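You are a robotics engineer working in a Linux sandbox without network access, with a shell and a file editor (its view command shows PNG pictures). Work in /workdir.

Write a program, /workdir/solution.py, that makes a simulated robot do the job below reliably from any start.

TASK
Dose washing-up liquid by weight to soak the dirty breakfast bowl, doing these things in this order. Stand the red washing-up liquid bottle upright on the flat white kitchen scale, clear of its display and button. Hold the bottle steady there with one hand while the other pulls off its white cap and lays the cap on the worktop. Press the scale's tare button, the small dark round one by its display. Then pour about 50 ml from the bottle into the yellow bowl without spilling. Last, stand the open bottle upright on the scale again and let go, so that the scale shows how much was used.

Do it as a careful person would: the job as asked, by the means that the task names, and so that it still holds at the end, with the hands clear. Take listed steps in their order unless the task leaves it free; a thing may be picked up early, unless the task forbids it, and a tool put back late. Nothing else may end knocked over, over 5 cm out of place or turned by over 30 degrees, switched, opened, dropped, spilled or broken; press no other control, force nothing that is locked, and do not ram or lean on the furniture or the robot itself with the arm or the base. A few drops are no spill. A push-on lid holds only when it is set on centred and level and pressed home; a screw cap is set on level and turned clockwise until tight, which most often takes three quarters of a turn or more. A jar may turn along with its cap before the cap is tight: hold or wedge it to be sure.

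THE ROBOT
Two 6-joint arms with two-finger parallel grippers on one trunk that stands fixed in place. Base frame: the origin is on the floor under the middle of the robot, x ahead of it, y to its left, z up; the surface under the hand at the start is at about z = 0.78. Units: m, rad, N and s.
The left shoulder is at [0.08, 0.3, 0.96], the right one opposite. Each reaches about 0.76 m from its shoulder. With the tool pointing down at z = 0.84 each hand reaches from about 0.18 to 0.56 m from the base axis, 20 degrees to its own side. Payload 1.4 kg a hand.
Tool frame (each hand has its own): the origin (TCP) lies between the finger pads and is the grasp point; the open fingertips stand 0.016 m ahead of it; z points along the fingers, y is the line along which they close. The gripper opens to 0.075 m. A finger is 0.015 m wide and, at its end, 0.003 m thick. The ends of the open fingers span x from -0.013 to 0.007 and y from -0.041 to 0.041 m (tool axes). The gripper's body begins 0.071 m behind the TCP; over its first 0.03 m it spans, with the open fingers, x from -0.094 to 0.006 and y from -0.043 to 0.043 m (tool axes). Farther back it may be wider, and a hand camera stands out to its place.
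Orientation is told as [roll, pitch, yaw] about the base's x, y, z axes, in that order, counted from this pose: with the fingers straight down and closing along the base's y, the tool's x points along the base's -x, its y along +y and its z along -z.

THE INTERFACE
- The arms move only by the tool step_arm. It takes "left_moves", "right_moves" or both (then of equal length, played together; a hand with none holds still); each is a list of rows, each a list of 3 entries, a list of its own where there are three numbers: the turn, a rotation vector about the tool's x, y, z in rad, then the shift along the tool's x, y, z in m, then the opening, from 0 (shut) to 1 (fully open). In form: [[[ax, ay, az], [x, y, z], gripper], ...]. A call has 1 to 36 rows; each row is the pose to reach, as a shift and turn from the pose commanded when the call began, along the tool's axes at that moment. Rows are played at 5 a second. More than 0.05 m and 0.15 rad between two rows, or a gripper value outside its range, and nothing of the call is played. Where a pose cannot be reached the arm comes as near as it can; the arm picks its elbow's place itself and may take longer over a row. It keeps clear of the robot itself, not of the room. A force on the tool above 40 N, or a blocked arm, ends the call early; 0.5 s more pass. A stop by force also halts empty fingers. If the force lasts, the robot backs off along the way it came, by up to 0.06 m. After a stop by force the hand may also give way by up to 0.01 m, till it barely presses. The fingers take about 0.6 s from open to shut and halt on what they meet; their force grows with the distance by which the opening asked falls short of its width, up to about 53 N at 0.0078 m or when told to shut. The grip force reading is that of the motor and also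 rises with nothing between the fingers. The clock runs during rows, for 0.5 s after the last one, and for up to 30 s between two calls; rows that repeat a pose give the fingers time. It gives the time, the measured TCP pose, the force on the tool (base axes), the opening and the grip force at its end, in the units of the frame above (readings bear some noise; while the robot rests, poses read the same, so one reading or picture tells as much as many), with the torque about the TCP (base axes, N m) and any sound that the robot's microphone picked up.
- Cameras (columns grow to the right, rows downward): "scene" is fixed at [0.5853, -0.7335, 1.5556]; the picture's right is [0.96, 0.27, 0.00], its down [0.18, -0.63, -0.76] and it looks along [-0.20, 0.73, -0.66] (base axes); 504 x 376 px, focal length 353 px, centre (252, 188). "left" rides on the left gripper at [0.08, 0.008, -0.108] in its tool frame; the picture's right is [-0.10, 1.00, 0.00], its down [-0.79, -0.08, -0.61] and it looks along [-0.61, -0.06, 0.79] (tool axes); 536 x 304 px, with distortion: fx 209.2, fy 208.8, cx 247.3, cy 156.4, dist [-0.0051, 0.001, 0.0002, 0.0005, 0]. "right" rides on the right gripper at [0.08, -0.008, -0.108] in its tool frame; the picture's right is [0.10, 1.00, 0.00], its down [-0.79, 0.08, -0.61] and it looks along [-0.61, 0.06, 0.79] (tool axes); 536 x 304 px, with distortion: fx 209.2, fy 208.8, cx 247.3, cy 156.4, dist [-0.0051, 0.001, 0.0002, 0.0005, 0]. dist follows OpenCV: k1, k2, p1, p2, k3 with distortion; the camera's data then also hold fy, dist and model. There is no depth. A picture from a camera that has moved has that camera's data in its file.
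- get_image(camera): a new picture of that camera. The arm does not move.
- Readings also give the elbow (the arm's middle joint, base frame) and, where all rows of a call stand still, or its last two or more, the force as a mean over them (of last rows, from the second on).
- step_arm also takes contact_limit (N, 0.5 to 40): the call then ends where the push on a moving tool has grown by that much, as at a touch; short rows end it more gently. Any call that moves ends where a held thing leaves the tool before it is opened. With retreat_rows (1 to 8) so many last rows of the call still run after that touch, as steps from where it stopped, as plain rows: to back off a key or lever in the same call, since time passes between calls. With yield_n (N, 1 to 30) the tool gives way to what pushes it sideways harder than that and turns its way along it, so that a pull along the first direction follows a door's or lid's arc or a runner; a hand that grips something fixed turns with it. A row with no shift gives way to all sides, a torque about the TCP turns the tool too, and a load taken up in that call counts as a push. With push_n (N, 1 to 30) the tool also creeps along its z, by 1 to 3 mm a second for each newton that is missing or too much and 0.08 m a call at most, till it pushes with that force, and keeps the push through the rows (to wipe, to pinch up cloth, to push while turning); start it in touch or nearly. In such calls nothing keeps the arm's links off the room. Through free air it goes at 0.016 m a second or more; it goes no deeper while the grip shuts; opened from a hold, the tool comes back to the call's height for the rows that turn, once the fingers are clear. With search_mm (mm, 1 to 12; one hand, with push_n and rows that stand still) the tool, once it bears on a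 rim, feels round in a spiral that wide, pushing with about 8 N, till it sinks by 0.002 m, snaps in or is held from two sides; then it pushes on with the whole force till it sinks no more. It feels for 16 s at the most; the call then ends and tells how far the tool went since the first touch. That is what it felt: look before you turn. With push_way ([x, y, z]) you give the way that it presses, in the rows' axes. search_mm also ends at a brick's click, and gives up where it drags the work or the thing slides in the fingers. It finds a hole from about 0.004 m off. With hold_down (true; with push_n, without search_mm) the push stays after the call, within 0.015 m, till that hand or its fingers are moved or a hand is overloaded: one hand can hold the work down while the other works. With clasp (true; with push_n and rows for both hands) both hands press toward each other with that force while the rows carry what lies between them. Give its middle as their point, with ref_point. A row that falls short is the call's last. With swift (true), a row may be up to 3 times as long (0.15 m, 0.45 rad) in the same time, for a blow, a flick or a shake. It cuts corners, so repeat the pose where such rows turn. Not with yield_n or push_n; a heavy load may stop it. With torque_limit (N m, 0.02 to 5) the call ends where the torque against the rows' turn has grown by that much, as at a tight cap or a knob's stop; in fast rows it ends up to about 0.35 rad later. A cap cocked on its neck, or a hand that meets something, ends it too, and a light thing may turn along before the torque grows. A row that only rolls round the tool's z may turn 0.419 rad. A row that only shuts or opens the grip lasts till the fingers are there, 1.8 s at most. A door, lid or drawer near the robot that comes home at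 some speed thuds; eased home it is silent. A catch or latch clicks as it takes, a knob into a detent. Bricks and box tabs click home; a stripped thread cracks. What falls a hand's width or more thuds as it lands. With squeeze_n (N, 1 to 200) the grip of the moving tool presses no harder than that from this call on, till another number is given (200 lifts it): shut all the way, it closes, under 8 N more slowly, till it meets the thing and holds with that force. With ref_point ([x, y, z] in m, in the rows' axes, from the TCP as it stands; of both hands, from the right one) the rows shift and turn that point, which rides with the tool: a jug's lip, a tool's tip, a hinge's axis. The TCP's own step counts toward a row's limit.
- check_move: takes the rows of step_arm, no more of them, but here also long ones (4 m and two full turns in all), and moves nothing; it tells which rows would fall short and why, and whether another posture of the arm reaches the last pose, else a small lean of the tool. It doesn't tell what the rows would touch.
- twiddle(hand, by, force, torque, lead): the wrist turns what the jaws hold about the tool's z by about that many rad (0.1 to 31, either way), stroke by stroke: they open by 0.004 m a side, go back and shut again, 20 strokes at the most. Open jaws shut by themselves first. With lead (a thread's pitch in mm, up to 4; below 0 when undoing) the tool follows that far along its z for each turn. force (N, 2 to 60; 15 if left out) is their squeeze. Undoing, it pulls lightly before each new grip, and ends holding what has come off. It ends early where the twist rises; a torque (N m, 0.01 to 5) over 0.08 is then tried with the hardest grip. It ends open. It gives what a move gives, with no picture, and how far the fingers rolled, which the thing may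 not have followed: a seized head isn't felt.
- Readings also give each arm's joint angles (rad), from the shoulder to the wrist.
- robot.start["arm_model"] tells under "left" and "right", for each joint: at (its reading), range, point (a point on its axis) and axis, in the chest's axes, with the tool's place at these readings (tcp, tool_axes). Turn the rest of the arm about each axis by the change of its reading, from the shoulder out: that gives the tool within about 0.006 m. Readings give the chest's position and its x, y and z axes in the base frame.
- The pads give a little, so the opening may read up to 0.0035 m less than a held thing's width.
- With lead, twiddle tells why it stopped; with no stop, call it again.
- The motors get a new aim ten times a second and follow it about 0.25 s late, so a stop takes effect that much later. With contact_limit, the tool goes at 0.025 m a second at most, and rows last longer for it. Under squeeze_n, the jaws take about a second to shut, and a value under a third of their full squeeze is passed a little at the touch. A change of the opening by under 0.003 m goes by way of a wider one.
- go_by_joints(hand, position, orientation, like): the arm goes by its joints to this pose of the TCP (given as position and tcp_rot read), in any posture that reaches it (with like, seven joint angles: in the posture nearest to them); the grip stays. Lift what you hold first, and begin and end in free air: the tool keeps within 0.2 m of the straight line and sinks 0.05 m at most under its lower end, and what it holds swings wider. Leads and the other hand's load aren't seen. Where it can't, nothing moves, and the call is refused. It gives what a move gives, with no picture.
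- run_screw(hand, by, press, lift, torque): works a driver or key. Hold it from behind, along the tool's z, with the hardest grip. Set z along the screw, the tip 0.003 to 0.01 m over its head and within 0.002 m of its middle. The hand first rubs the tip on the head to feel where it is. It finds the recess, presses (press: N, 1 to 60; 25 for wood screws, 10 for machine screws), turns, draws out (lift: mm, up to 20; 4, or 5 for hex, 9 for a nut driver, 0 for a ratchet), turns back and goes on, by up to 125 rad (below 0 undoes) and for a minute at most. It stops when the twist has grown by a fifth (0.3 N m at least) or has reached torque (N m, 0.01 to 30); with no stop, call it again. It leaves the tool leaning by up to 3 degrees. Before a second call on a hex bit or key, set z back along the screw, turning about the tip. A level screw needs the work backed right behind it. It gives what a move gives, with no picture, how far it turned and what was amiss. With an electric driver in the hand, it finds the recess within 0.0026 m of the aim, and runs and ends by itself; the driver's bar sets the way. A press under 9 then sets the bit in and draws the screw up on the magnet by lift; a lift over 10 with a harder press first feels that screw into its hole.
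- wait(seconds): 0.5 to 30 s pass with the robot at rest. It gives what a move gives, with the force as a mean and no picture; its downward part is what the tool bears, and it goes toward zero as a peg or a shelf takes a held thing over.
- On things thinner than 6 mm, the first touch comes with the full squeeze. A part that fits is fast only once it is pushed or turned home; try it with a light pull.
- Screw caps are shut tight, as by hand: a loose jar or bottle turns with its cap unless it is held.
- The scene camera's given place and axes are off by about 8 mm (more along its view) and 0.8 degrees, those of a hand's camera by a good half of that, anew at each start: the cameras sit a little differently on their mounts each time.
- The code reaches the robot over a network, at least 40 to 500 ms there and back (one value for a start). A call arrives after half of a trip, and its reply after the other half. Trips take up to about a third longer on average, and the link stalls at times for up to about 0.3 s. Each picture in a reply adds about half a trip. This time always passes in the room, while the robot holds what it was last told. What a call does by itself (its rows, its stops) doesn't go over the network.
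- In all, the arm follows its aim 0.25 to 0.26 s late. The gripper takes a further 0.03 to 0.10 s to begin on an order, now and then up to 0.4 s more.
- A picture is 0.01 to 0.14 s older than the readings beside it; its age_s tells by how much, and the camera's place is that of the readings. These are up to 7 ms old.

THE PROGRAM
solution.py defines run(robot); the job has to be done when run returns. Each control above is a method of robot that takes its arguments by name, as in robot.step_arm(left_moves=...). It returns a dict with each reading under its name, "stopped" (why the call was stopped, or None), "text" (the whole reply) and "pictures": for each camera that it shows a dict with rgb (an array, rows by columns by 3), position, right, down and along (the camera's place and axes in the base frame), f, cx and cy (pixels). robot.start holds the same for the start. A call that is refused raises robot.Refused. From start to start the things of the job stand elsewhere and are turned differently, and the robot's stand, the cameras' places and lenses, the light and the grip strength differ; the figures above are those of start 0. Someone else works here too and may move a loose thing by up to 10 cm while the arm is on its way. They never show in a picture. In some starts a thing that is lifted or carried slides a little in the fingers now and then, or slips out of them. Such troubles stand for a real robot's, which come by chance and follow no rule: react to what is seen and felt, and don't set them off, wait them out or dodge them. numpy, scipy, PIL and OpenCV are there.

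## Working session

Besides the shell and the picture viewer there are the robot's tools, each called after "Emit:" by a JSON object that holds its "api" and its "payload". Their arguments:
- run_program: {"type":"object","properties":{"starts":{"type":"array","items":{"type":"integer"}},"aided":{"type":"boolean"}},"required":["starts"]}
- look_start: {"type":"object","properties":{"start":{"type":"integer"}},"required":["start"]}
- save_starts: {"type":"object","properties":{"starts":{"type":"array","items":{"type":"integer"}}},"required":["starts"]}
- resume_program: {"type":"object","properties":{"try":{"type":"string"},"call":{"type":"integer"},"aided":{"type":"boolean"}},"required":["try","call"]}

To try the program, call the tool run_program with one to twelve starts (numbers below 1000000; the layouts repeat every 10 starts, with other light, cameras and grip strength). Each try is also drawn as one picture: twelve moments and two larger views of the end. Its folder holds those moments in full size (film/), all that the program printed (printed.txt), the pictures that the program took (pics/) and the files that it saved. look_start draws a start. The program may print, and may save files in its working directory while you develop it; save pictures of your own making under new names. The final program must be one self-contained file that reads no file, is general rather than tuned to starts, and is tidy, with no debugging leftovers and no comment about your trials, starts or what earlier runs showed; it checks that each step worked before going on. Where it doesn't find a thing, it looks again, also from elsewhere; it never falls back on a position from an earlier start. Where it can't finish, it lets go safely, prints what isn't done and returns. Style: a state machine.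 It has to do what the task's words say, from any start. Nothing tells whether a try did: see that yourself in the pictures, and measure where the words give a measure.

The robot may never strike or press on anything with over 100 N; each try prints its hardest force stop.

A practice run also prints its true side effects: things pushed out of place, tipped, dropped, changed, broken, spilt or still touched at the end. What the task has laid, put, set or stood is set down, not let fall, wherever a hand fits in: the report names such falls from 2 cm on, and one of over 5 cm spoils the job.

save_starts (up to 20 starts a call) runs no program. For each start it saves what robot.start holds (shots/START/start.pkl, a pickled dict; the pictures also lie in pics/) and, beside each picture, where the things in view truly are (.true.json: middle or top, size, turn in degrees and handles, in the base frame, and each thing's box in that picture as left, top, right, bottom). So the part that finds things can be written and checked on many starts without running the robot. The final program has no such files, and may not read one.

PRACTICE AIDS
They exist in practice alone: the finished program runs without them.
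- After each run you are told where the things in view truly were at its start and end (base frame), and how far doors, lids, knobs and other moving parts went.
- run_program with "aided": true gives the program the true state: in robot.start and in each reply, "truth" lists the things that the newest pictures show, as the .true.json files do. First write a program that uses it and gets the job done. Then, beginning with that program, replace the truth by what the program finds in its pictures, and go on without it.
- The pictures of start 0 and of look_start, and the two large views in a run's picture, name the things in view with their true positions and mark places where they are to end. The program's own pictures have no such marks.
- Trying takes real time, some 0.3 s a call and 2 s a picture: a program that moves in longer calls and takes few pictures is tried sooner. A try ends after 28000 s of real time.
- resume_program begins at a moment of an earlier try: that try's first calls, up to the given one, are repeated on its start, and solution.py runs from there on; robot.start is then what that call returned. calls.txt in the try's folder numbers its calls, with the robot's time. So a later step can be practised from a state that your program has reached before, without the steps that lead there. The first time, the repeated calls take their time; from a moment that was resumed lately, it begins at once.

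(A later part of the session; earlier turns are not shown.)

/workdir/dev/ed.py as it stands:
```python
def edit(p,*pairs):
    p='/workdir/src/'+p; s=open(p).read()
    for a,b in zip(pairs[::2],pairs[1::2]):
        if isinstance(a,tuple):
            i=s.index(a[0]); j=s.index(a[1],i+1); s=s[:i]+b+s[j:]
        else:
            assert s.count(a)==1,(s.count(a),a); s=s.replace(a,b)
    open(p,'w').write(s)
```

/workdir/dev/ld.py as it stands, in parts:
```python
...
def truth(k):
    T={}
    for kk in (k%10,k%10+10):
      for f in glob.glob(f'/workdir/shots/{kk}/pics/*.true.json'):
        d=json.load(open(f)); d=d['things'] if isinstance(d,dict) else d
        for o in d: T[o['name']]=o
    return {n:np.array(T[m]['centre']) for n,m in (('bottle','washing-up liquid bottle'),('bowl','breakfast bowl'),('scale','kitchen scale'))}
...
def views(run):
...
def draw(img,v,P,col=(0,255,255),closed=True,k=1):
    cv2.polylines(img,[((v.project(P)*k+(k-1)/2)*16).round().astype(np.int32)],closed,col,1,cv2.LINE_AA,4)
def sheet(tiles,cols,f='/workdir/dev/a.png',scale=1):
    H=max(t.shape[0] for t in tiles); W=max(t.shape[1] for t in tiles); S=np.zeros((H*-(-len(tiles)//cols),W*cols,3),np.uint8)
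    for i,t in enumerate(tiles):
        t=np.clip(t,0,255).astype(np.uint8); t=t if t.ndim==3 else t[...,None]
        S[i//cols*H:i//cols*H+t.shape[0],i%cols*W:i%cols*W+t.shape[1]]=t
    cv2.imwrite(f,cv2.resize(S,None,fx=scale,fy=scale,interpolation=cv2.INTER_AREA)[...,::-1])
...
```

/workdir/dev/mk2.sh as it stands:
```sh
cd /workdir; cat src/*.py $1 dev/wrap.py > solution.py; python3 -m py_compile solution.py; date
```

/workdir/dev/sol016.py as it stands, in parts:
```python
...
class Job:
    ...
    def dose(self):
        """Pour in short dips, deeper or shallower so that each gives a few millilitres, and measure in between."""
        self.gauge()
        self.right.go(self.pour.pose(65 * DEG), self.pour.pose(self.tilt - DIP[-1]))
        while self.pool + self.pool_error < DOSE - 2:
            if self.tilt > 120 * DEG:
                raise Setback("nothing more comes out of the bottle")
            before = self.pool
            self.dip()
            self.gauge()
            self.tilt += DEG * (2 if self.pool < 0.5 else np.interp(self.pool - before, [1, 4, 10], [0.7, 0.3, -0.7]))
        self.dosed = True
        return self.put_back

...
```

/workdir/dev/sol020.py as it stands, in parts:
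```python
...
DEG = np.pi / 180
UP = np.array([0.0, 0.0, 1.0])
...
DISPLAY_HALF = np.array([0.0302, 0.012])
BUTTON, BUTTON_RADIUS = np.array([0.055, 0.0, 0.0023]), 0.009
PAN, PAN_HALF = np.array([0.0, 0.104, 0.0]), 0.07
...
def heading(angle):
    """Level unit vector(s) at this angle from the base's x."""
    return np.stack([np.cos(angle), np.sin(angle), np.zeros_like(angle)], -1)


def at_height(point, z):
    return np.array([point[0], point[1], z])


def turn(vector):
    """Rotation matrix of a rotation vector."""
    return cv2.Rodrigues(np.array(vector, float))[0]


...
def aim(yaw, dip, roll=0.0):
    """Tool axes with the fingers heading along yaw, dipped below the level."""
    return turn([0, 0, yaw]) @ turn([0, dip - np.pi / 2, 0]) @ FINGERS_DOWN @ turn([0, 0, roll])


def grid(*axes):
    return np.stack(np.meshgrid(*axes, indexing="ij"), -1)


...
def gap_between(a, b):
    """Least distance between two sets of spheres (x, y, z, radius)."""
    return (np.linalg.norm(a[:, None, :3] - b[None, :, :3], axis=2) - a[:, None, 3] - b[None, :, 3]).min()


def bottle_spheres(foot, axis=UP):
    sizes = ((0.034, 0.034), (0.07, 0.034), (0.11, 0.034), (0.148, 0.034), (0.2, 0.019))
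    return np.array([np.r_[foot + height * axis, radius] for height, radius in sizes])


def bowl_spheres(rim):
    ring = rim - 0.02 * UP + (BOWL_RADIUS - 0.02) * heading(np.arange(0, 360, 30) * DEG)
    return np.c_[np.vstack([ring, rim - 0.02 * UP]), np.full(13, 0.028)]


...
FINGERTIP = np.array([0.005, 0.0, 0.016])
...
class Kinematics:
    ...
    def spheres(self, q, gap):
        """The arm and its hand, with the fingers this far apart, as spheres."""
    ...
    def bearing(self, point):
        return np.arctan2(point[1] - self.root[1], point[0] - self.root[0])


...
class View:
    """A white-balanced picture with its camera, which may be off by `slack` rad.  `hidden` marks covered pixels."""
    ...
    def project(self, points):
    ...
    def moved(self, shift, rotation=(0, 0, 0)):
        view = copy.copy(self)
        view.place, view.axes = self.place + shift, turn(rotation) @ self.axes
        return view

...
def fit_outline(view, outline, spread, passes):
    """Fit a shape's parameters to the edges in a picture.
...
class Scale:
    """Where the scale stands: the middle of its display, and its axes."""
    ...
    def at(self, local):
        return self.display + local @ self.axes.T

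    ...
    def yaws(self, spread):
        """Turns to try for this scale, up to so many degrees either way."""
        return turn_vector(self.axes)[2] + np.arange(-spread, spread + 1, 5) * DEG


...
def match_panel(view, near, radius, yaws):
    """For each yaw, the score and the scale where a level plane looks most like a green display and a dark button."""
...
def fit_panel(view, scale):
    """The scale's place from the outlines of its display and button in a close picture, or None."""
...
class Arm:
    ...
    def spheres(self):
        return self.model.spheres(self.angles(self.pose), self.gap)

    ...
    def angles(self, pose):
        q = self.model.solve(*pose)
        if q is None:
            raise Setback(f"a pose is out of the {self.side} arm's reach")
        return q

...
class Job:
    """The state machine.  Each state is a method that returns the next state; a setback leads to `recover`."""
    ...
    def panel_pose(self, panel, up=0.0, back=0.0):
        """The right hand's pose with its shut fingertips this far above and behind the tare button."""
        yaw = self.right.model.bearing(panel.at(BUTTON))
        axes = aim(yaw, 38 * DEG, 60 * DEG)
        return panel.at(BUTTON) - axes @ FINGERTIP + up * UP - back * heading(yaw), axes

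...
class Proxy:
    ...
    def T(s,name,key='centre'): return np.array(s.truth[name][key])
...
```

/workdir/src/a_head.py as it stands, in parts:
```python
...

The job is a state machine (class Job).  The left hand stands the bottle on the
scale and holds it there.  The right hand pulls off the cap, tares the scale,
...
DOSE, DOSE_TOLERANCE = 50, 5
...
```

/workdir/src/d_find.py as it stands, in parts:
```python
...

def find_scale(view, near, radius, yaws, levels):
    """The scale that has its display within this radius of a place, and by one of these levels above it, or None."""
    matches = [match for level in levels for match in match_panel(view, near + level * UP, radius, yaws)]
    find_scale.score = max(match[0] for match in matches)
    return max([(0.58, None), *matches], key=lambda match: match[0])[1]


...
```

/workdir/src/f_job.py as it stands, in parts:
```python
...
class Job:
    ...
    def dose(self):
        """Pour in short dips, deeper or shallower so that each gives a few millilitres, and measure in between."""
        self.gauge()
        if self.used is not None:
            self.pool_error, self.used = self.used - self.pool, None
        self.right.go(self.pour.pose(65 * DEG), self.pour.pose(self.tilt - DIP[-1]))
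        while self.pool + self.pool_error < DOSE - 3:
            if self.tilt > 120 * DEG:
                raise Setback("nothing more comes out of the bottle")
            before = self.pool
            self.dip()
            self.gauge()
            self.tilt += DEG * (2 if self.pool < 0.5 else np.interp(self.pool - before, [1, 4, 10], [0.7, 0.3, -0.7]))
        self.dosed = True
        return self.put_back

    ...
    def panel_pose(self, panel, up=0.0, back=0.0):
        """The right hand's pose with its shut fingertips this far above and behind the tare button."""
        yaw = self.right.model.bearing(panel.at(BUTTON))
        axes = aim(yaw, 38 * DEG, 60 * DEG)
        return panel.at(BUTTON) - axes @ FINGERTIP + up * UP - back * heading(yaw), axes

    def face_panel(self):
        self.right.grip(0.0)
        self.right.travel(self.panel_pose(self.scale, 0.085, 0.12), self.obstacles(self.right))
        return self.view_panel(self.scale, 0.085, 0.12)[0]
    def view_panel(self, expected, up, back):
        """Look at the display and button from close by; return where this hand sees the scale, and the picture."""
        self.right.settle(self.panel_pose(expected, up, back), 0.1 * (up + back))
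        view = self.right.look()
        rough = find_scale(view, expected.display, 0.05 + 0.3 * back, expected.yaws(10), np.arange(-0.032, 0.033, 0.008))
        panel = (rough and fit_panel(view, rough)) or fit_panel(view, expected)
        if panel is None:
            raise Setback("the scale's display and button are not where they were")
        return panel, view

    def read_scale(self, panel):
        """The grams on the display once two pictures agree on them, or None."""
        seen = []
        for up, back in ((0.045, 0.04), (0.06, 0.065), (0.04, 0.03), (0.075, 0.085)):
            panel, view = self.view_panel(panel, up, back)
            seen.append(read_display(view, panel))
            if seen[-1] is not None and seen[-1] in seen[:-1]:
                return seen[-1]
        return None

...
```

View /workdir/dev/a.png

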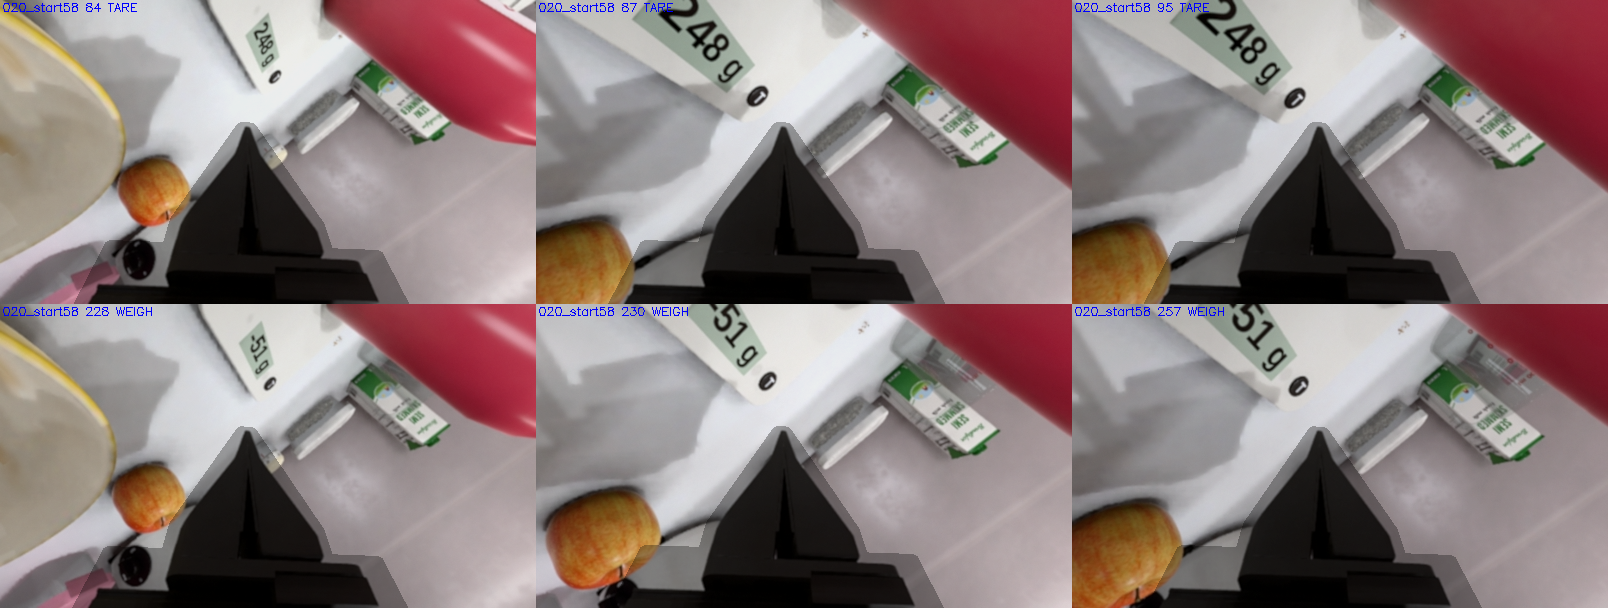

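```bash
cd /workdir; cat > dev/t64.py <<'E'
exec(open('/workdir/dev/ld.py').read())
import re
S=[]; seen=set()
for r in sorted(glob.glob('/workdir/runs/0[12][0789]_*'),reverse=True):
    run=os.path.basename(r); k=int(r.split('start')[1])
    if k in seen or run[:3]=='010': continue
    seen.add(k); prev=None
    for v in views(run):
        if v.cam=='right' and v.state in('TARE','WEIGH'):
            n=[l for l in v.notes if 'fit_panel' in l]
            if not n: continue
            nums=[float(x) for x in re.findall(r'-?\d+\.?\d*',n[-1].split('fit_panel')[1])]
            res=None if 'None' in n[-1] else (np.array(nums[:3]),np.array(nums[3:6]))
            tb=np.array(v.d['known']['kitchen scale']['centre'])+[.055,-.086,.011]
            far=np.linalg.norm((v.tool[0]-tb)[:2])>.115
            v.d=None; S.append((run,v.i,v.state,v.__dict__,(tb,np.zeros(3)) if far else prev,res,tb))
            prev=res or prev
pickle.dump(S,open('/tmp/panel.pkl','wb')); print(len(S))
E
python3 dev/t64.py
cat > dev/t65.py <<'E'
exec(open('/workdir/dev/ld.py').read())
cur=None; tiles=[]
for run,i,state,vd,exp,res,tb in pickle.load(open('/tmp/panel.pkl','rb')):
    v=View.__new__(View); v.__dict__=vd; b,r=res or exp; A=turn(r*DEG); s=Scale(b-A@BUTTON,A)
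    px=v.project(s.at(np.c_[grid([-1,1],[-1,1]).reshape(-1,2)*DISPLAY_HALF,np.zeros(4)]))
    sc=[l for l in v.notes if 'find_scale' in l][0].split(' q ')[1][1:4]; q=[l for l in v.notes if 'fit_panel' in l][-1].split(' q ')[1].split()[:2]
    if run!=cur: print('\n'+run[:3]+run[9:],end=' '); cur=run
    print(f"|{px[:,1].min():.0f} {sc} {q[0]}/{q[1]}",end='')
    if run=='020_start58' and i in(87,95,230,257):
        b,r=exp; A=turn(r*DEG); e=Scale(b-A@BUTTON,A); im=np.ascontiguousarray(cv2.resize(v.rgb,None,fx=3,fy=3).astype(np.uint8))
        m=max([m for level in np.arange(-0.032, 0.033, 0.008) for m in match_panel(v,e.display+level*UP,.06,e.yaws(10))],key=lambda m:m[0])[1]
        for ss,c in((e,(255,0,0)),(m,(0,0,255))):
            draw(im,v,ss.at(np.array([[1,1,0],[1,-1,0],[-1,-1,0],[-1,1,0]])*[*DISPLAY_HALF,0]),c,k=3); draw(im,v,ss.at(BUTTON+BUTTON_RADIUS*heading(np.arange(0,360,20)*DEG)),c,k=3)
        fit_panel(v,m); P,E,w,x=fit_outline.dbg
        for p,e_,ww in zip(P,E,w): cv2.circle(im,tuple((p*3+1).astype(int).tolist()),2,(0,200,0),-1); ww and cv2.circle(im,tuple((e_*3+1).astype(int).tolist()),1,(255,0,255),-1)
        tiles.append(im[:400,200:900])
sheet(tiles,2)
E
python3 dev/t65.py
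```

```text
270

02069 |42 .78 24/36|27 .67 24/36|39 .68 24/36|33 .72 24/36|45 .77 24/36|17 .67 24/36|25 .70 24/36
02065 |38 .85 24/36|48 .78 24/36|34 .78 24/36|45 .80 24/36|39 .85 24/36|37 .81 24/36|41 .81 24/36
02063 |30 .86 24/36|8 .72 23/36|14 .73 24/36|20 .77 24/36|35 .84 24/36|5 .74 24/36|27 .78 24/36
02062 |31 .81 24/36|-3 .67 22/35|8 .68 24/36|11 .74 24/36|35 .82 24/36|-14 .65 24/32|26 .75 24/36
02061 |30 .79 24/36|38 .71 24/36|43 .71 24/36|22 .73 24/36|29 .79 24/36|29 .70 24/36|24 .71 24/36
02060 |52 .75 24/36|19 .61 24/36|31 .64 24/36|30 .63 24/36|52 .76 24/36|15 .65 24/36|25 .66 24/36
02059 |31 .87 24/36|1 .69 24/35|21 .78 24/34|14 .78 24/36|31 .86 24/36|-7 .70 23/34|23 .80 24/36|32 .87 24/36|-4 .70 24/34|16 .80 24/36
02058 |11 .78 24/36|-38 .56 3/5|9 .77 24/36|-30 .58 24/24|-18 .60 24/29|-22 .60 24/27|15 .79 23/36|-32 .54 22/14|16 .79 24/36|-30 .54 22/16|16 .79 24/36|-30 .54 19/16|17 .79 24/36|-34 .55 23/16|-11 .65 24/31|-46 .52 24/23|9 .74 24/36
02054 |26 .83 24/36|13 .72 22/36|25 .76 22/36|23 .79 24/36|34 .83 24/36|1 .69 24/36|32 .78 24/36
02050 |49 .83 24/36|14 .68 24/36|35 .71 24/36|28 .74 24/36|53 .82 24/36|19 .71 24/36|37 .75 24/36|54 .83 24/36|5 .67 24/36|30 .73 24/36
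02048 |44 .77 24/36|11 .66 24/35|17 .71 24/36|11 .69 24/36|40 .78 24/36|-2 .65 24/35|12 .68 24/36
02031 |31 .84 24/36|30 .74 22/36|34 .76 24/36|28 .80 24/36|31 .84 24/36|30 .79 24/36|25 .76 24/36
01956 |14 .82 24/36|18 .71 24/36|18 .71 24/36|2 .71 24/36|18 .81 24/36|10 .70 24/36|13 .73 24/36
01955 |26 .85 24/36|30 .74 20/36|19 .75 24/36|24 .80 24/36|27 .85 24/36|25 .78 24/36|31 .82 24/36|24 .83 24/36|24 .79 24/36|35 .79 24/36
01953 |37 .87 24/36|23 .77 22/36|31 .78 23/36|24 .80 24/36|41 .87 24/36|21 .78 24/36|35 .81 24/36
01952 |22 .80 24/36|-11 .61 24/33|7 .67 24/36|7 .73 24/36|25 .80 24/36|-13 .65 24/31|19 .73 24/36
01951 |26 .83 24/36|7 .69 24/36|18 .75 24/36|21 .79 24/36|23 .83 24/36|10 .73 24/36|18 .76 24/36
01938 |39 .77 24/36|16 .68 24/35|14 .68 24/36|5 .71 24/36|40 .78 24/36|6 .68 24/36|13 .74 24/36
0187 |25 .85 24/36|30 .76 24/36|34 .77 24/36|20 .78 24/36|27 .83 24/36|18 .74 24/36|34 .77 24/36
01849 |34 .86 24/36|-16 .64 24/33|13 .76 24/35|13 .78 24/36|34 .87 24/36|3 .72 24/36|12 .76 24/36
01847 |10 .81 24/36|5 .71 24/36|4 .70 23/36|4 .72 24/36|7 .79 24/36|-2 .69 24/35|14 .73 23/36
01846 |10 .85 24/36|16 .73 24/36|7 .79 24/36|6 .80 24/36|14 .86 24/36|8 .79 22/36|9 .81 24/36
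01845 |24 .83 24/36|28 .74 24/36|29 .76 24/36|32 .79 24/36|27 .82 24/36|26 .78 24/36|27 .79 24/36
01842 |38 .83 24/36|-12 .64 23/33|15 .70 24/36|13 .74 24/36|43 .80 24/36|-0 .68 24/36|23 .74 24/36
01841 |19 .86 24/36|20 .75 23/36|19 .77 24/36|24 .81 23/36|17 .85 24/36|19 .78 24/36|23 .80 24/36
0184 |12 .85 24/36|1 .72 22/36|12 .77 24/36|18 .81 24/36|22 .86 24/36|0 .74 24/35|11 .79 24/36
01837 |17 .81 24/36|-6 .64 23/35|14 .70 24/36|3 .71 24/36|20 .80 24/36|-5 .67 24/35|15 .74 24/36
01834 |24 .83 24/36|-17 .61 24/32|9 .74 24/36|10 .77 24/36|22 .85 24/36|-2 .71 23/35|24 .80 24/36
01822 |40 .76 23/36|-7 .61 24/35|23 .68 24/36|16 .71 24/36|33 .80 24/36|-6 .62 24/35|27 .73 23/36
0179 |41 .80 24/36|22 .64 24/36|31 .73 24/35|31 .73 24/36|41 .81 24/36|11 .69 24/36|41 .73 24/36|38 .81 24/36|18 .68 24/36|27 .73 24/36
0178 |32 .77 24/36|12 .66 24/33|16 .69 24/36|3 .67 24/36|34 .77 24/36|-0 .68 24/36|7 .70 24/36
01743 |29 .85 24/36|7 .74 24/36|20 .76 24/36|18 .79 24/36|37 .87 24/36|-1 .72 24/36|23 .80 24/36
01740 |45 .85 24/36|25 .69 24/34|24 .71 24/35|21 .74 24/36|45 .84 24/36|5 .67 24/36|26 .74 24/36
01739 |44 .85 24/36|30 .72 23/35|33 .76 24/35|26 .78 24/36|39 .83 24/36|17 .73 24/36|20 .77 24/36|43 .85 24/36|12 .71 24/36|37 .78 24/36
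01736 |16 .81 24/36|8 .71 22/36|8 .73 24/36|7 .73 24/36|17 .83 24/36|2 .71 24/36|10 .75 24/36
```

View /workdir/dev/a.png

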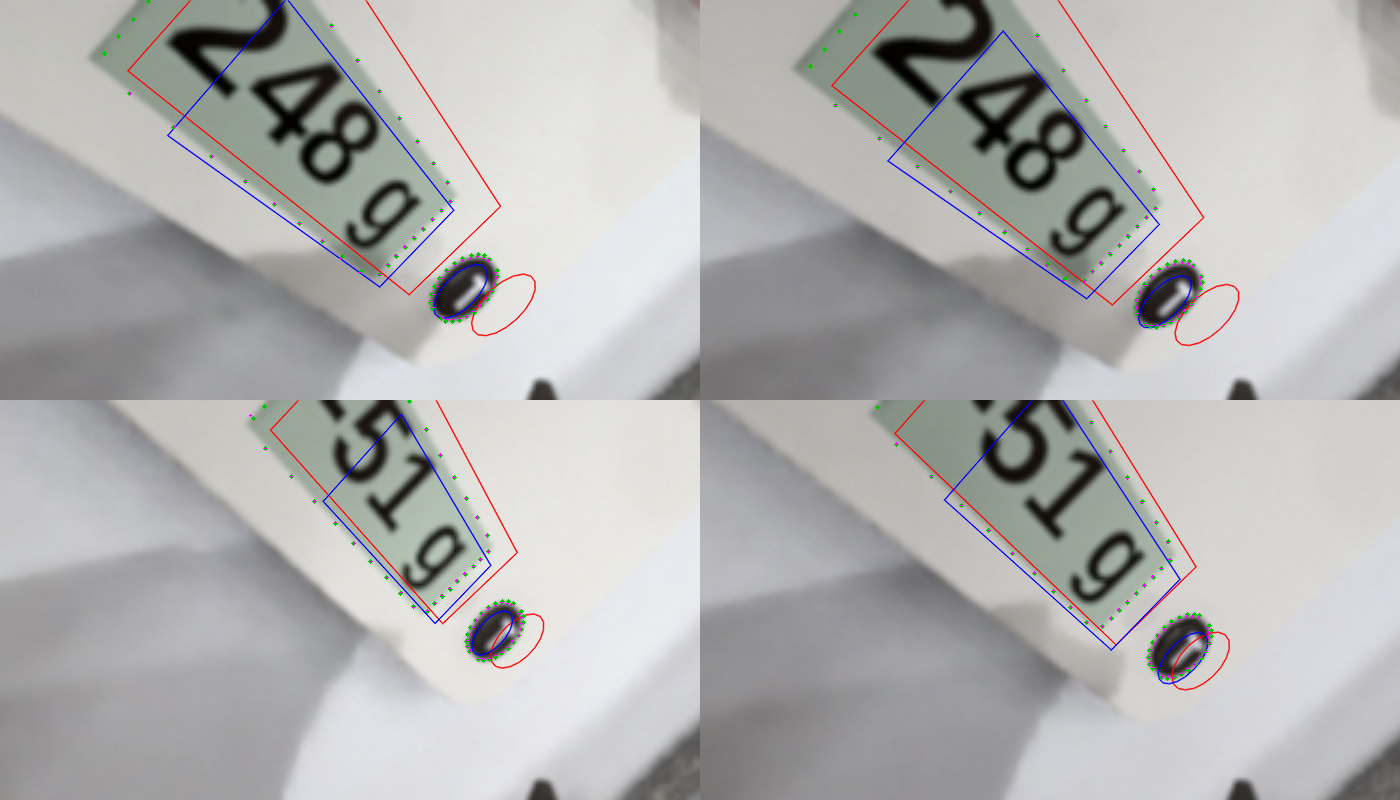

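```bash
cd /workdir; cat > dev/t66.py <<'E'
exec(open('/workdir/dev/ld.py').read())
import types
for k in (8,4,1):
  J=Job(types.SimpleNamespace(start=pickle.load(open(f'/workdir/shots/{k}/start.pkl','rb')))); T=truth(k); s=Scale(T['scale']+[0,-.086,.009],np.eye(3))
  print('layout',k)
  for up,back in((.085,.12),(.022,.012),(.02,.02),(.045,.04),(.06,.065),(.04,.03),(.075,.085),(.035,.045),(.045,.06),(.05,.07),(.03,.035),(.06,.09)):
    p,R=J.panel_pose(s,up,back); o=[]
    for m in(np.zeros(6),np.array([-10.1,-.9,11.8,-19.9,1.2,-7.4])*1e-3):
        c=J.right.camera.moved(m[:3],m[3:]); f=lambda X:c.project((s.at(np.array(X))-p)@R)
        px=f(np.c_[grid([-1,1],[-1,1]).reshape(-1,2)*DISPLAY_HALF,np.zeros(4)]); Jm=np.array([f([.001,0,0])-f([0,0,0]),f([0,.001,0])-f([0,0,0])])
        o+=[f"top {px[:,1].min():.0f} px/mm {np.linalg.svd(Jm)[1].round(2)}"]
    S=J.right.model.spheres(J.right.angles((p,R)),0)
    print(' ',up,back,*o,'bowl',round(gap_between(S,bowl_spheres(at_height(T['bowl'],.848))),3),'bottle',round(gap_between(S,bottle_spheres(s.at(PAN))),3))
E
python3 dev/t66.py
```

```text
layout 8
  0.085 0.12 top 16 px/mm [1.06 0.57] top 1 px/mm [1.16 0.63] bowl 0.056 bottle 0.13
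  0.022 0.012 top 10 px/mm [1.99 1.2 ] top -30 px/mm [2.36 1.55] bowl 0.067 bottle 0.083
  0.02 0.02 top 21 px/mm [1.89 1.03] top -13 px/mm [2.21 1.3 ] bowl 0.062 bottle 0.084
  0.045 0.04 top 5 px/mm [1.6  0.99] top -24 px/mm [1.84 1.2 ] bowl 0.063 bottle 0.089
  0.06 0.065 top 7 px/mm [1.38 0.82] top -15 px/mm [1.55 0.96] bowl 0.061 bottle 0.097
  0.04 0.03 top 2 px/mm [1.71 1.09] top -30 px/mm [1.99 1.34] bowl 0.065 bottle 0.086
  0.075 0.085 top 6 px/mm [1.24 0.73] top -13 px/mm [1.38 0.84] bowl 0.061 bottle 0.107
  0.035 0.045 top 20 px/mm [1.58 0.85] top -5 px/mm [1.8  1.02] bowl 0.054 bottle 0.09
  0.045 0.06 top 19 px/mm [1.44 0.78] top -3 px/mm [1.62 0.91] bowl 0.052 bottle 0.096
  0.05 0.07 top 20 px/mm [1.36 0.72] top 0 px/mm [1.52 0.84] bowl 0.052 bottle 0.1
  0.03 0.035 top 19 px/mm [1.69 0.93] top -9 px/mm [1.94 1.13] bowl 0.058 bottle 0.087
  0.06 0.09 top 21 px/mm [1.23 0.63] top 4 px/mm [1.36 0.72] bowl 0.046 bottle 0.11
layout 4
  0.085 0.12 top 22 px/mm [1.05 0.57] top 8 px/mm [1.15 0.64] bowl 0.063 bottle 0.121
  0.022 0.012 top 25 px/mm [1.97 1.2 ] top -12 px/mm [2.33 1.56] bowl 0.072 bottle 0.074
  0.02 0.02 top 35 px/mm [1.87 1.04] top 4 px/mm [2.18 1.31] bowl 0.065 bottle 0.081
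  0.045 0.04 top 16 px/mm [1.58 1.  ] top -11 px/mm [1.81 1.21] bowl 0.061 bottle 0.085
  0.06 0.065 top 16 px/mm [1.36 0.82] top -5 px/mm [1.53 0.97] bowl 0.057 bottle 0.091
  0.04 0.03 top 14 px/mm [1.69 1.09] top -16 px/mm [1.95 1.36] bowl 0.066 bottle 0.083
  0.075 0.085 top 14 px/mm [1.22 0.74] top -4 px/mm [1.36 0.85] bowl 0.061 bottle 0.1
  0.035 0.045 top 31 px/mm [1.56 0.86] top 8 px/mm [1.77 1.03] bowl 0.052 bottle 0.085
  0.045 0.06 top 28 px/mm [1.42 0.78] top 8 px/mm [1.6  0.92] bowl 0.048 bottle 0.09
  0.05 0.07 top 29 px/mm [1.34 0.73] top 10 px/mm [1.5  0.85] bowl 0.047 bottle 0.094
  0.03 0.035 top 31 px/mm [1.67 0.93] top 5 px/mm [1.91 1.14] bowl 0.057 bottle 0.083
  0.06 0.09 top 29 px/mm [1.21 0.64] top 13 px/mm [1.34 0.73] bowl 0.047 bottle 0.102
layout 1
  0.085 0.12 top 23 px/mm [1.05 0.57] top 10 px/mm [1.14 0.64] bowl 0.068 bottle 0.119
  0.022 0.012 top 29 px/mm [1.96 1.19] top -6 px/mm [2.31 1.55] bowl 0.088 bottle 0.071
  0.02 0.02 top 39 px/mm [1.86 1.03] top 9 px/mm [2.17 1.3 ] bowl 0.082 bottle 0.078
  0.045 0.04 top 18 px/mm [1.57 0.99] top -8 px/mm [1.8  1.21] bowl 0.077 bottle 0.084
  0.06 0.065 top 18 px/mm [1.35 0.82] top -3 px/mm [1.52 0.97] bowl 0.072 bottle 0.09
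  0.04 0.03 top 17 px/mm [1.68 1.09] top -12 px/mm [1.94 1.35] bowl 0.082 bottle 0.083
  0.075 0.085 top 15 px/mm [1.22 0.74] top -3 px/mm [1.35 0.85] bowl 0.075 bottle 0.099
  0.035 0.045 top 34 px/mm [1.55 0.85] top 11 px/mm [1.76 1.03] bowl 0.069 bottle 0.084
  0.045 0.06 top 31 px/mm [1.41 0.78] top 11 px/mm [1.59 0.92] bowl 0.065 bottle 0.089
  0.05 0.07 top 31 px/mm [1.34 0.73] top 12 px/mm [1.49 0.85] bowl 0.063 bottle 0.092
  0.03 0.035 top 34 px/mm [1.66 0.93] top 9 px/mm [1.9  1.14] bowl 0.074 bottle 0.082
  0.06 0.09 top 31 px/mm [1.21 0.64] top 15 px/mm [1.33 0.73] bowl 0.062 bottle 0.1
```

```bash
cd /workdir; python3 - <<'E'
exec(open('/workdir/dev/ed.py').read())
edit('f_job.py',
'''        """The right hand's pose with its shut fingertips this far above and behind the tare button."""
        yaw = self.right.model.bearing(panel.at(BUTTON))
        axes = aim(yaw, 38 * DEG, 60 * DEG)
        return panel.at(BUTTON) - axes @ FINGERTIP + up * UP - back * heading(yaw), axes
''','''        """The right hand's pose with its shut fingertips this far above and behind the tare button.

        As it draws back it also goes to the left, which keeps the whole display in its camera's picture.
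        """
        yaw = self.right.model.bearing(panel.at(BUTTON))
        axes = aim(yaw, 38 * DEG, 60 * DEG)
        return panel.at(BUTTON) - axes @ FINGERTIP + turn([0, 0, yaw]) @ [-back, min(back / 2, 0.025), up], axes
''',
'''        rough = find_scale(view, expected.display, 0.05 + 0.3 * back, expected.yaws(10), np.arange(-0.032, 0.033, 0.008))
''','''        levels = np.arange(-0.032, 0.033, 0.008) + 0.008 * (expected is self.scale)
        rough = find_scale(view, expected.display, 0.05 + 0.3 * back, expected.yaws(10), levels, least=0.4)
''')
edit('d_find.py','def find_scale(view, near, radius, yaws, levels):','def find_scale(view, near, radius, yaws, levels, least=0.58):','[(0.58, None), *matches]','[(least, None), *matches]')
E
python3 dev/t66.py | grep -v "0.035 \|0.05 0.07\|0.03 0.035\|0.06 0.09\|0.045 0.06\|0.02 0.02"
cat > dev/t67.py <<'E'
exec(open('/workdir/dev/ld.py').read())
Z=[]
for run,i,state,vd,exp,res,tb in pickle.load(open('/tmp/panel.pkl','rb')):
    far=not exp[1].any()
    if res: Z.append((far,*(res[0]-exp[0])))
    if run!='020_start58' or far: continue
    v=View.__new__(View); v.__dict__=vd; b,r=exp; A=turn(r*DEG); e=Scale(b-A@BUTTON,A); o=[]
    for lv in (np.arange(-0.032, 0.033, 0.008),np.arange(-0.012, 0.013, 0.006),[0]):
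        m=find_scale(v,e.display,.06,e.yaws(10),lv,.4); p=m and fit_panel(v,m); o+=['|',round(find_scale.score,2),p and (p.at(BUTTON)*1e3).round(),*fit_panel.q]
    print(i,*o)
Z=np.array(Z)
for f in(1,0): z=Z[Z[:,0]==f,1:]*1e3; print('far' if f else 'near',z.min(0).round(),z.mean(0).round(),z.max(0).round(),z.std(0).round(1))
E
python3 dev/t67.py
```

```text
layout 8
  0.085 0.12 top 42 px/mm [0.97 0.53] top 31 px/mm [1.04 0.59] bowl 0.058 bottle 0.113
  0.022 0.012 top 26 px/mm [1.93 1.14] top -9 px/mm [2.26 1.47] bowl 0.069 bottle 0.077
  0.045 0.04 top 42 px/mm [1.45 0.88] top 22 px/mm [1.64 1.07] bowl 0.074 bottle 0.07
  0.06 0.065 top 44 px/mm [1.23 0.73] top 29 px/mm [1.36 0.86] bowl 0.07 bottle 0.075
  0.04 0.03 top 33 px/mm [1.59 0.99] top 9 px/mm [1.81 1.22] bowl 0.075 bottle 0.072
  0.075 0.085 top 38 px/mm [1.11 0.67] top 25 px/mm [1.22 0.77] bowl 0.066 bottle 0.087
layout 4
  0.085 0.12 top 48 px/mm [0.96 0.53] top 38 px/mm [1.04 0.59] bowl 0.065 bottle 0.103
  0.022 0.012 top 40 px/mm [1.91 1.14] top 9 px/mm [2.24 1.47] bowl 0.075 bottle 0.072
  0.045 0.04 top 52 px/mm [1.45 0.88] top 33 px/mm [1.63 1.07] bowl 0.071 bottle 0.066
  0.06 0.065 top 52 px/mm [1.22 0.73] top 38 px/mm [1.35 0.86] bowl 0.069 bottle 0.068
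  0.04 0.03 top 44 px/mm [1.58 0.99] top 22 px/mm [1.8  1.22] bowl 0.072 bottle 0.068
  0.075 0.085 top 46 px/mm [1.1  0.67] top 32 px/mm [1.21 0.77] bowl 0.074 bottle 0.079
layout 1
  0.085 0.12 top 49 px/mm [0.96 0.53] top 39 px/mm [1.03 0.59] bowl 0.072 bottle 0.101
  0.022 0.012 top 44 px/mm [1.91 1.13] top 14 px/mm [2.23 1.46] bowl 0.088 bottle 0.069
  0.045 0.04 top 54 px/mm [1.44 0.88] top 36 px/mm [1.62 1.06] bowl 0.089 bottle 0.065
  0.06 0.065 top 54 px/mm [1.22 0.73] top 40 px/mm [1.35 0.86] bowl 0.088 bottle 0.067
  0.04 0.03 top 47 px/mm [1.57 0.98] top 25 px/mm [1.79 1.21] bowl 0.09 bottle 0.068
  0.075 0.085 top 47 px/mm [1.1  0.67] top 34 px/mm [1.2  0.77] bowl 0.086 bottle 0.077
87 | 0.56 [642. -18. 820.] 24 23 | 0.57 [641. -18. 821.] 22 28 | 0.45 [641. -18. 821.] 24 25
95 | 0.59 [642. -17. 820.] 24 24 | 0.59 [642. -17. 820.] 24 24 | 0.48 None 21 9
106 | 0.6 [641. -19. 825.] 24 29 | 0.61 [641. -19. 825.] 24 29 | 0.6 [641. -19. 825.] 24 29
108 | 0.61 [642. -16. 827.] 24 27 | 0.61 [643. -16. 827.] 24 27 | 0.61 [643. -16. 827.] 24 27
230 | 0.56 [642. -15. 823.] 24 24 | 0.54 [642. -15. 823.] 24 24 | 0.45 [641. -15. 824.] 24 24
237 | 0.54 [641. -15. 824.] 24 26 | 0.54 [640. -15. 824.] 24 26 | 0.47 [639. -16. 825.] 24 26
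244 | 0.54 [640. -15. 824.] 24 26 | 0.54 [640. -15. 824.] 24 26 | 0.46 [639. -16. 825.] 24 26
251 | 0.55 [642. -15. 823.] 24 24 | 0.53 [641. -15. 824.] 24 24 | 0.43 [639. -16. 825.] 24 22
254 | 0.65 [642. -15. 827.] 24 31 | 0.68 [642. -15. 827.] 24 31 | 0.64 [642. -15. 827.] 24 31
257 | 0.53 [641. -16. 822.] 24 24 | 0.53 [641. -16. 822.] 24 24 | 0.43 [641. -16. 822.] 24 24
259 | 0.75 [642. -15. 829.] 24 36 | 0.75 [643. -15. 828.] 24 36 | 0.74 [643. -15. 828.] 24 36
far [ -9.  -4. -17.] [2. 2. 8.] [10. 13. 31.] [ 4.2  4.8 13.8]
near [ -6.  -5. -11.] [-0.  1.  0.] [4. 9. 8.] [2.  3.  3.1]
```

```bash
cd /workdir; python3 - <<'E'
exec(open('/workdir/dev/ed.py').read())
edit('f_job.py',
'''        levels = np.arange(-0.032, 0.033, 0.008) + 0.008 * (expected is self.scale)
''','''        levels = np.arange(-0.04, 0.041, 0.008)
''',
'((0.045, 0.04), (0.06, 0.065), (0.04, 0.03), (0.075, 0.085))','((0.04, 0.03), (0.055, 0.05), (0.045, 0.04), (0.065, 0.07))',
'< DOSE - 3:','< DOSE - 2:')
edit('a_head.py',('The job is a state machine','"""\nimport'),
'''The job is a state machine (class Job).  The nearer hand stands the bottle on the scale, and the left one holds it
there.  The right hand pulls off the cap, tares the scale, pours while the left camera watches the bowl, puts the
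bottle back and reads the display.  Things are found by fitting their known shapes to the pictures, and each is
looked at again just before it is touched.
''')
E
cat > dev/mkfinal.sh <<'E'
cd /workdir; cat src/*.py | grep -v '^ *[a-z_]*\.\(q\|dbg\|score\) \?= \?' > solution.py; python3 -m py_compile solution.py; wc -l solution.py; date
E
sh dev/mkfinal.sh; cat src/*.py | diff - solution.py | grep '^<' | cut -c1-60; python3 dev/fake.py 0 1 2>&1 | cut -c1-200 | grep -v "^--"; sh dev/mk2.sh dev/trace.py; cp solution.py dev/sol021.py
```

```text
1554 solution.py
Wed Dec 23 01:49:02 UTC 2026
<         fit_outline.dbg=(view.project(outline(x[:-1])[0]),
<     fit_bottle.q = outlined, filled
<     bottle_pivot.q = scores.max(), scores[np.abs(angles - 
<     axes_by_neck.q = score, np.array(shift) - reach
<     find_scale.score = max(match[0] for match in matches)
<     fit_panel.q = matched[on_button].sum(), matched[~on_bu
<     read_display.q = sorted((round(float(likeness(g)), 3),
<     pool_volume.q = radius, 0, 0
<     pool_volume.q = round(radius, 4), round(by_size, 1), r
   l-24/14 l-74/14 r62/22 r37/14 Done: the scale shows that 49 g were used.
   261 126 62 4 margin=0.052@carry_to_bowl arms=0.015@uncap bowl=0.035@dose apple=0.067@tare bottle=0.027@place bottle-bowl=0.029@dose lean=-9.115@place
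   l-41/14 l-79/14 r72/22 r32/14 Done: the scale shows that 51 g were used.
   269 130 63 4 margin=0.052@prepare arms=0.022@uncap bowl=0.033@prepare apple=0.066@tare bottle=0.015@prepare bottle-bowl=0.027@dose lean=-8.851@place
   l-32/14 l-73/14 r73/22 r43/14 Done: the scale shows that 49 g were used.
   263 127 62 4 margin=0.052@prepare arms=0.019@uncap bowl=0.035@dose apple=0.063@tare bottle=0.03@place bottle-bowl=0.028@dose lean=-9.016@place
   l-32/14 l-75/14 r76/22 r46/14 Done: the scale shows that 49 g were used.
   260 128 62 4 margin=0.054@prepare arms=0.022@uncap bowl=0.035@dose apple=0.061@tare bottle=0.028@place bottle-bowl=0.028@dose lean=-8.807@place
   l-27/14 l-70/14 r66/16 r26/14 Done: the scale shows that 50 g were used.
   262 125 62 4 margin=0.051@prepare arms=0.016@uncap bowl=0.027@lay_cap apple=0.064@tare bottle=0.023@place bottle-bowl=0.027@dose lean=-9.386@place
   l-32/14 l-74/14 r62/22 r37/14 Done: the scale shows that 49 g were used.
   260 126 62 4 margin=0.063@prepare arms=0.015@uncap bowl=0.036@dose apple=0.067@tare bottle=0.027@place bottle-bowl=0.028@dose lean=-9.115@place
   l-27/14 l-75/14 r77/22 r47/14 Done: the scale shows that 49 g were used.
   260 128 62 4 margin=0.06@prepare arms=0.022@uncap bowl=0.025@tare apple=0.061@tare bottle=0.031@place bottle-bowl=0.027@dose lean=-8.881@place
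   l-48/14 l-73/14 r73/22 r43/14 Done: the scale shows that 49 g were used.
   262 127 62 4 margin=0.051@prepare arms=0.019@uncap bowl=0.036@dose apple=0.063@tare bottle=0.03@place bottle-bowl=0.028@dose lean=-9.016@place
   l-30/14 l-68/14 r72/19 r37/14 Done: the scale shows that 48 g were used.
   260 126 62 4 margin=0.055@prepare arms=0.017@uncap bowl=0.035@dose apple=0.059@tare bottle=0.03@place bottle-bowl=0.027@dose lean=-9.316@place
   l-18/14 l-74/14 r63/22 r38/14 Done: the scale shows that 49 g were used.
   261 126 62 4 margin=0.051@prepare arms=0.015@uncap bowl=0.035@dose apple=0.067@tare bottle=0.025@place bottle-bowl=0.028@dose lean=-9.117@place
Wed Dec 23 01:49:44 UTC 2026
```

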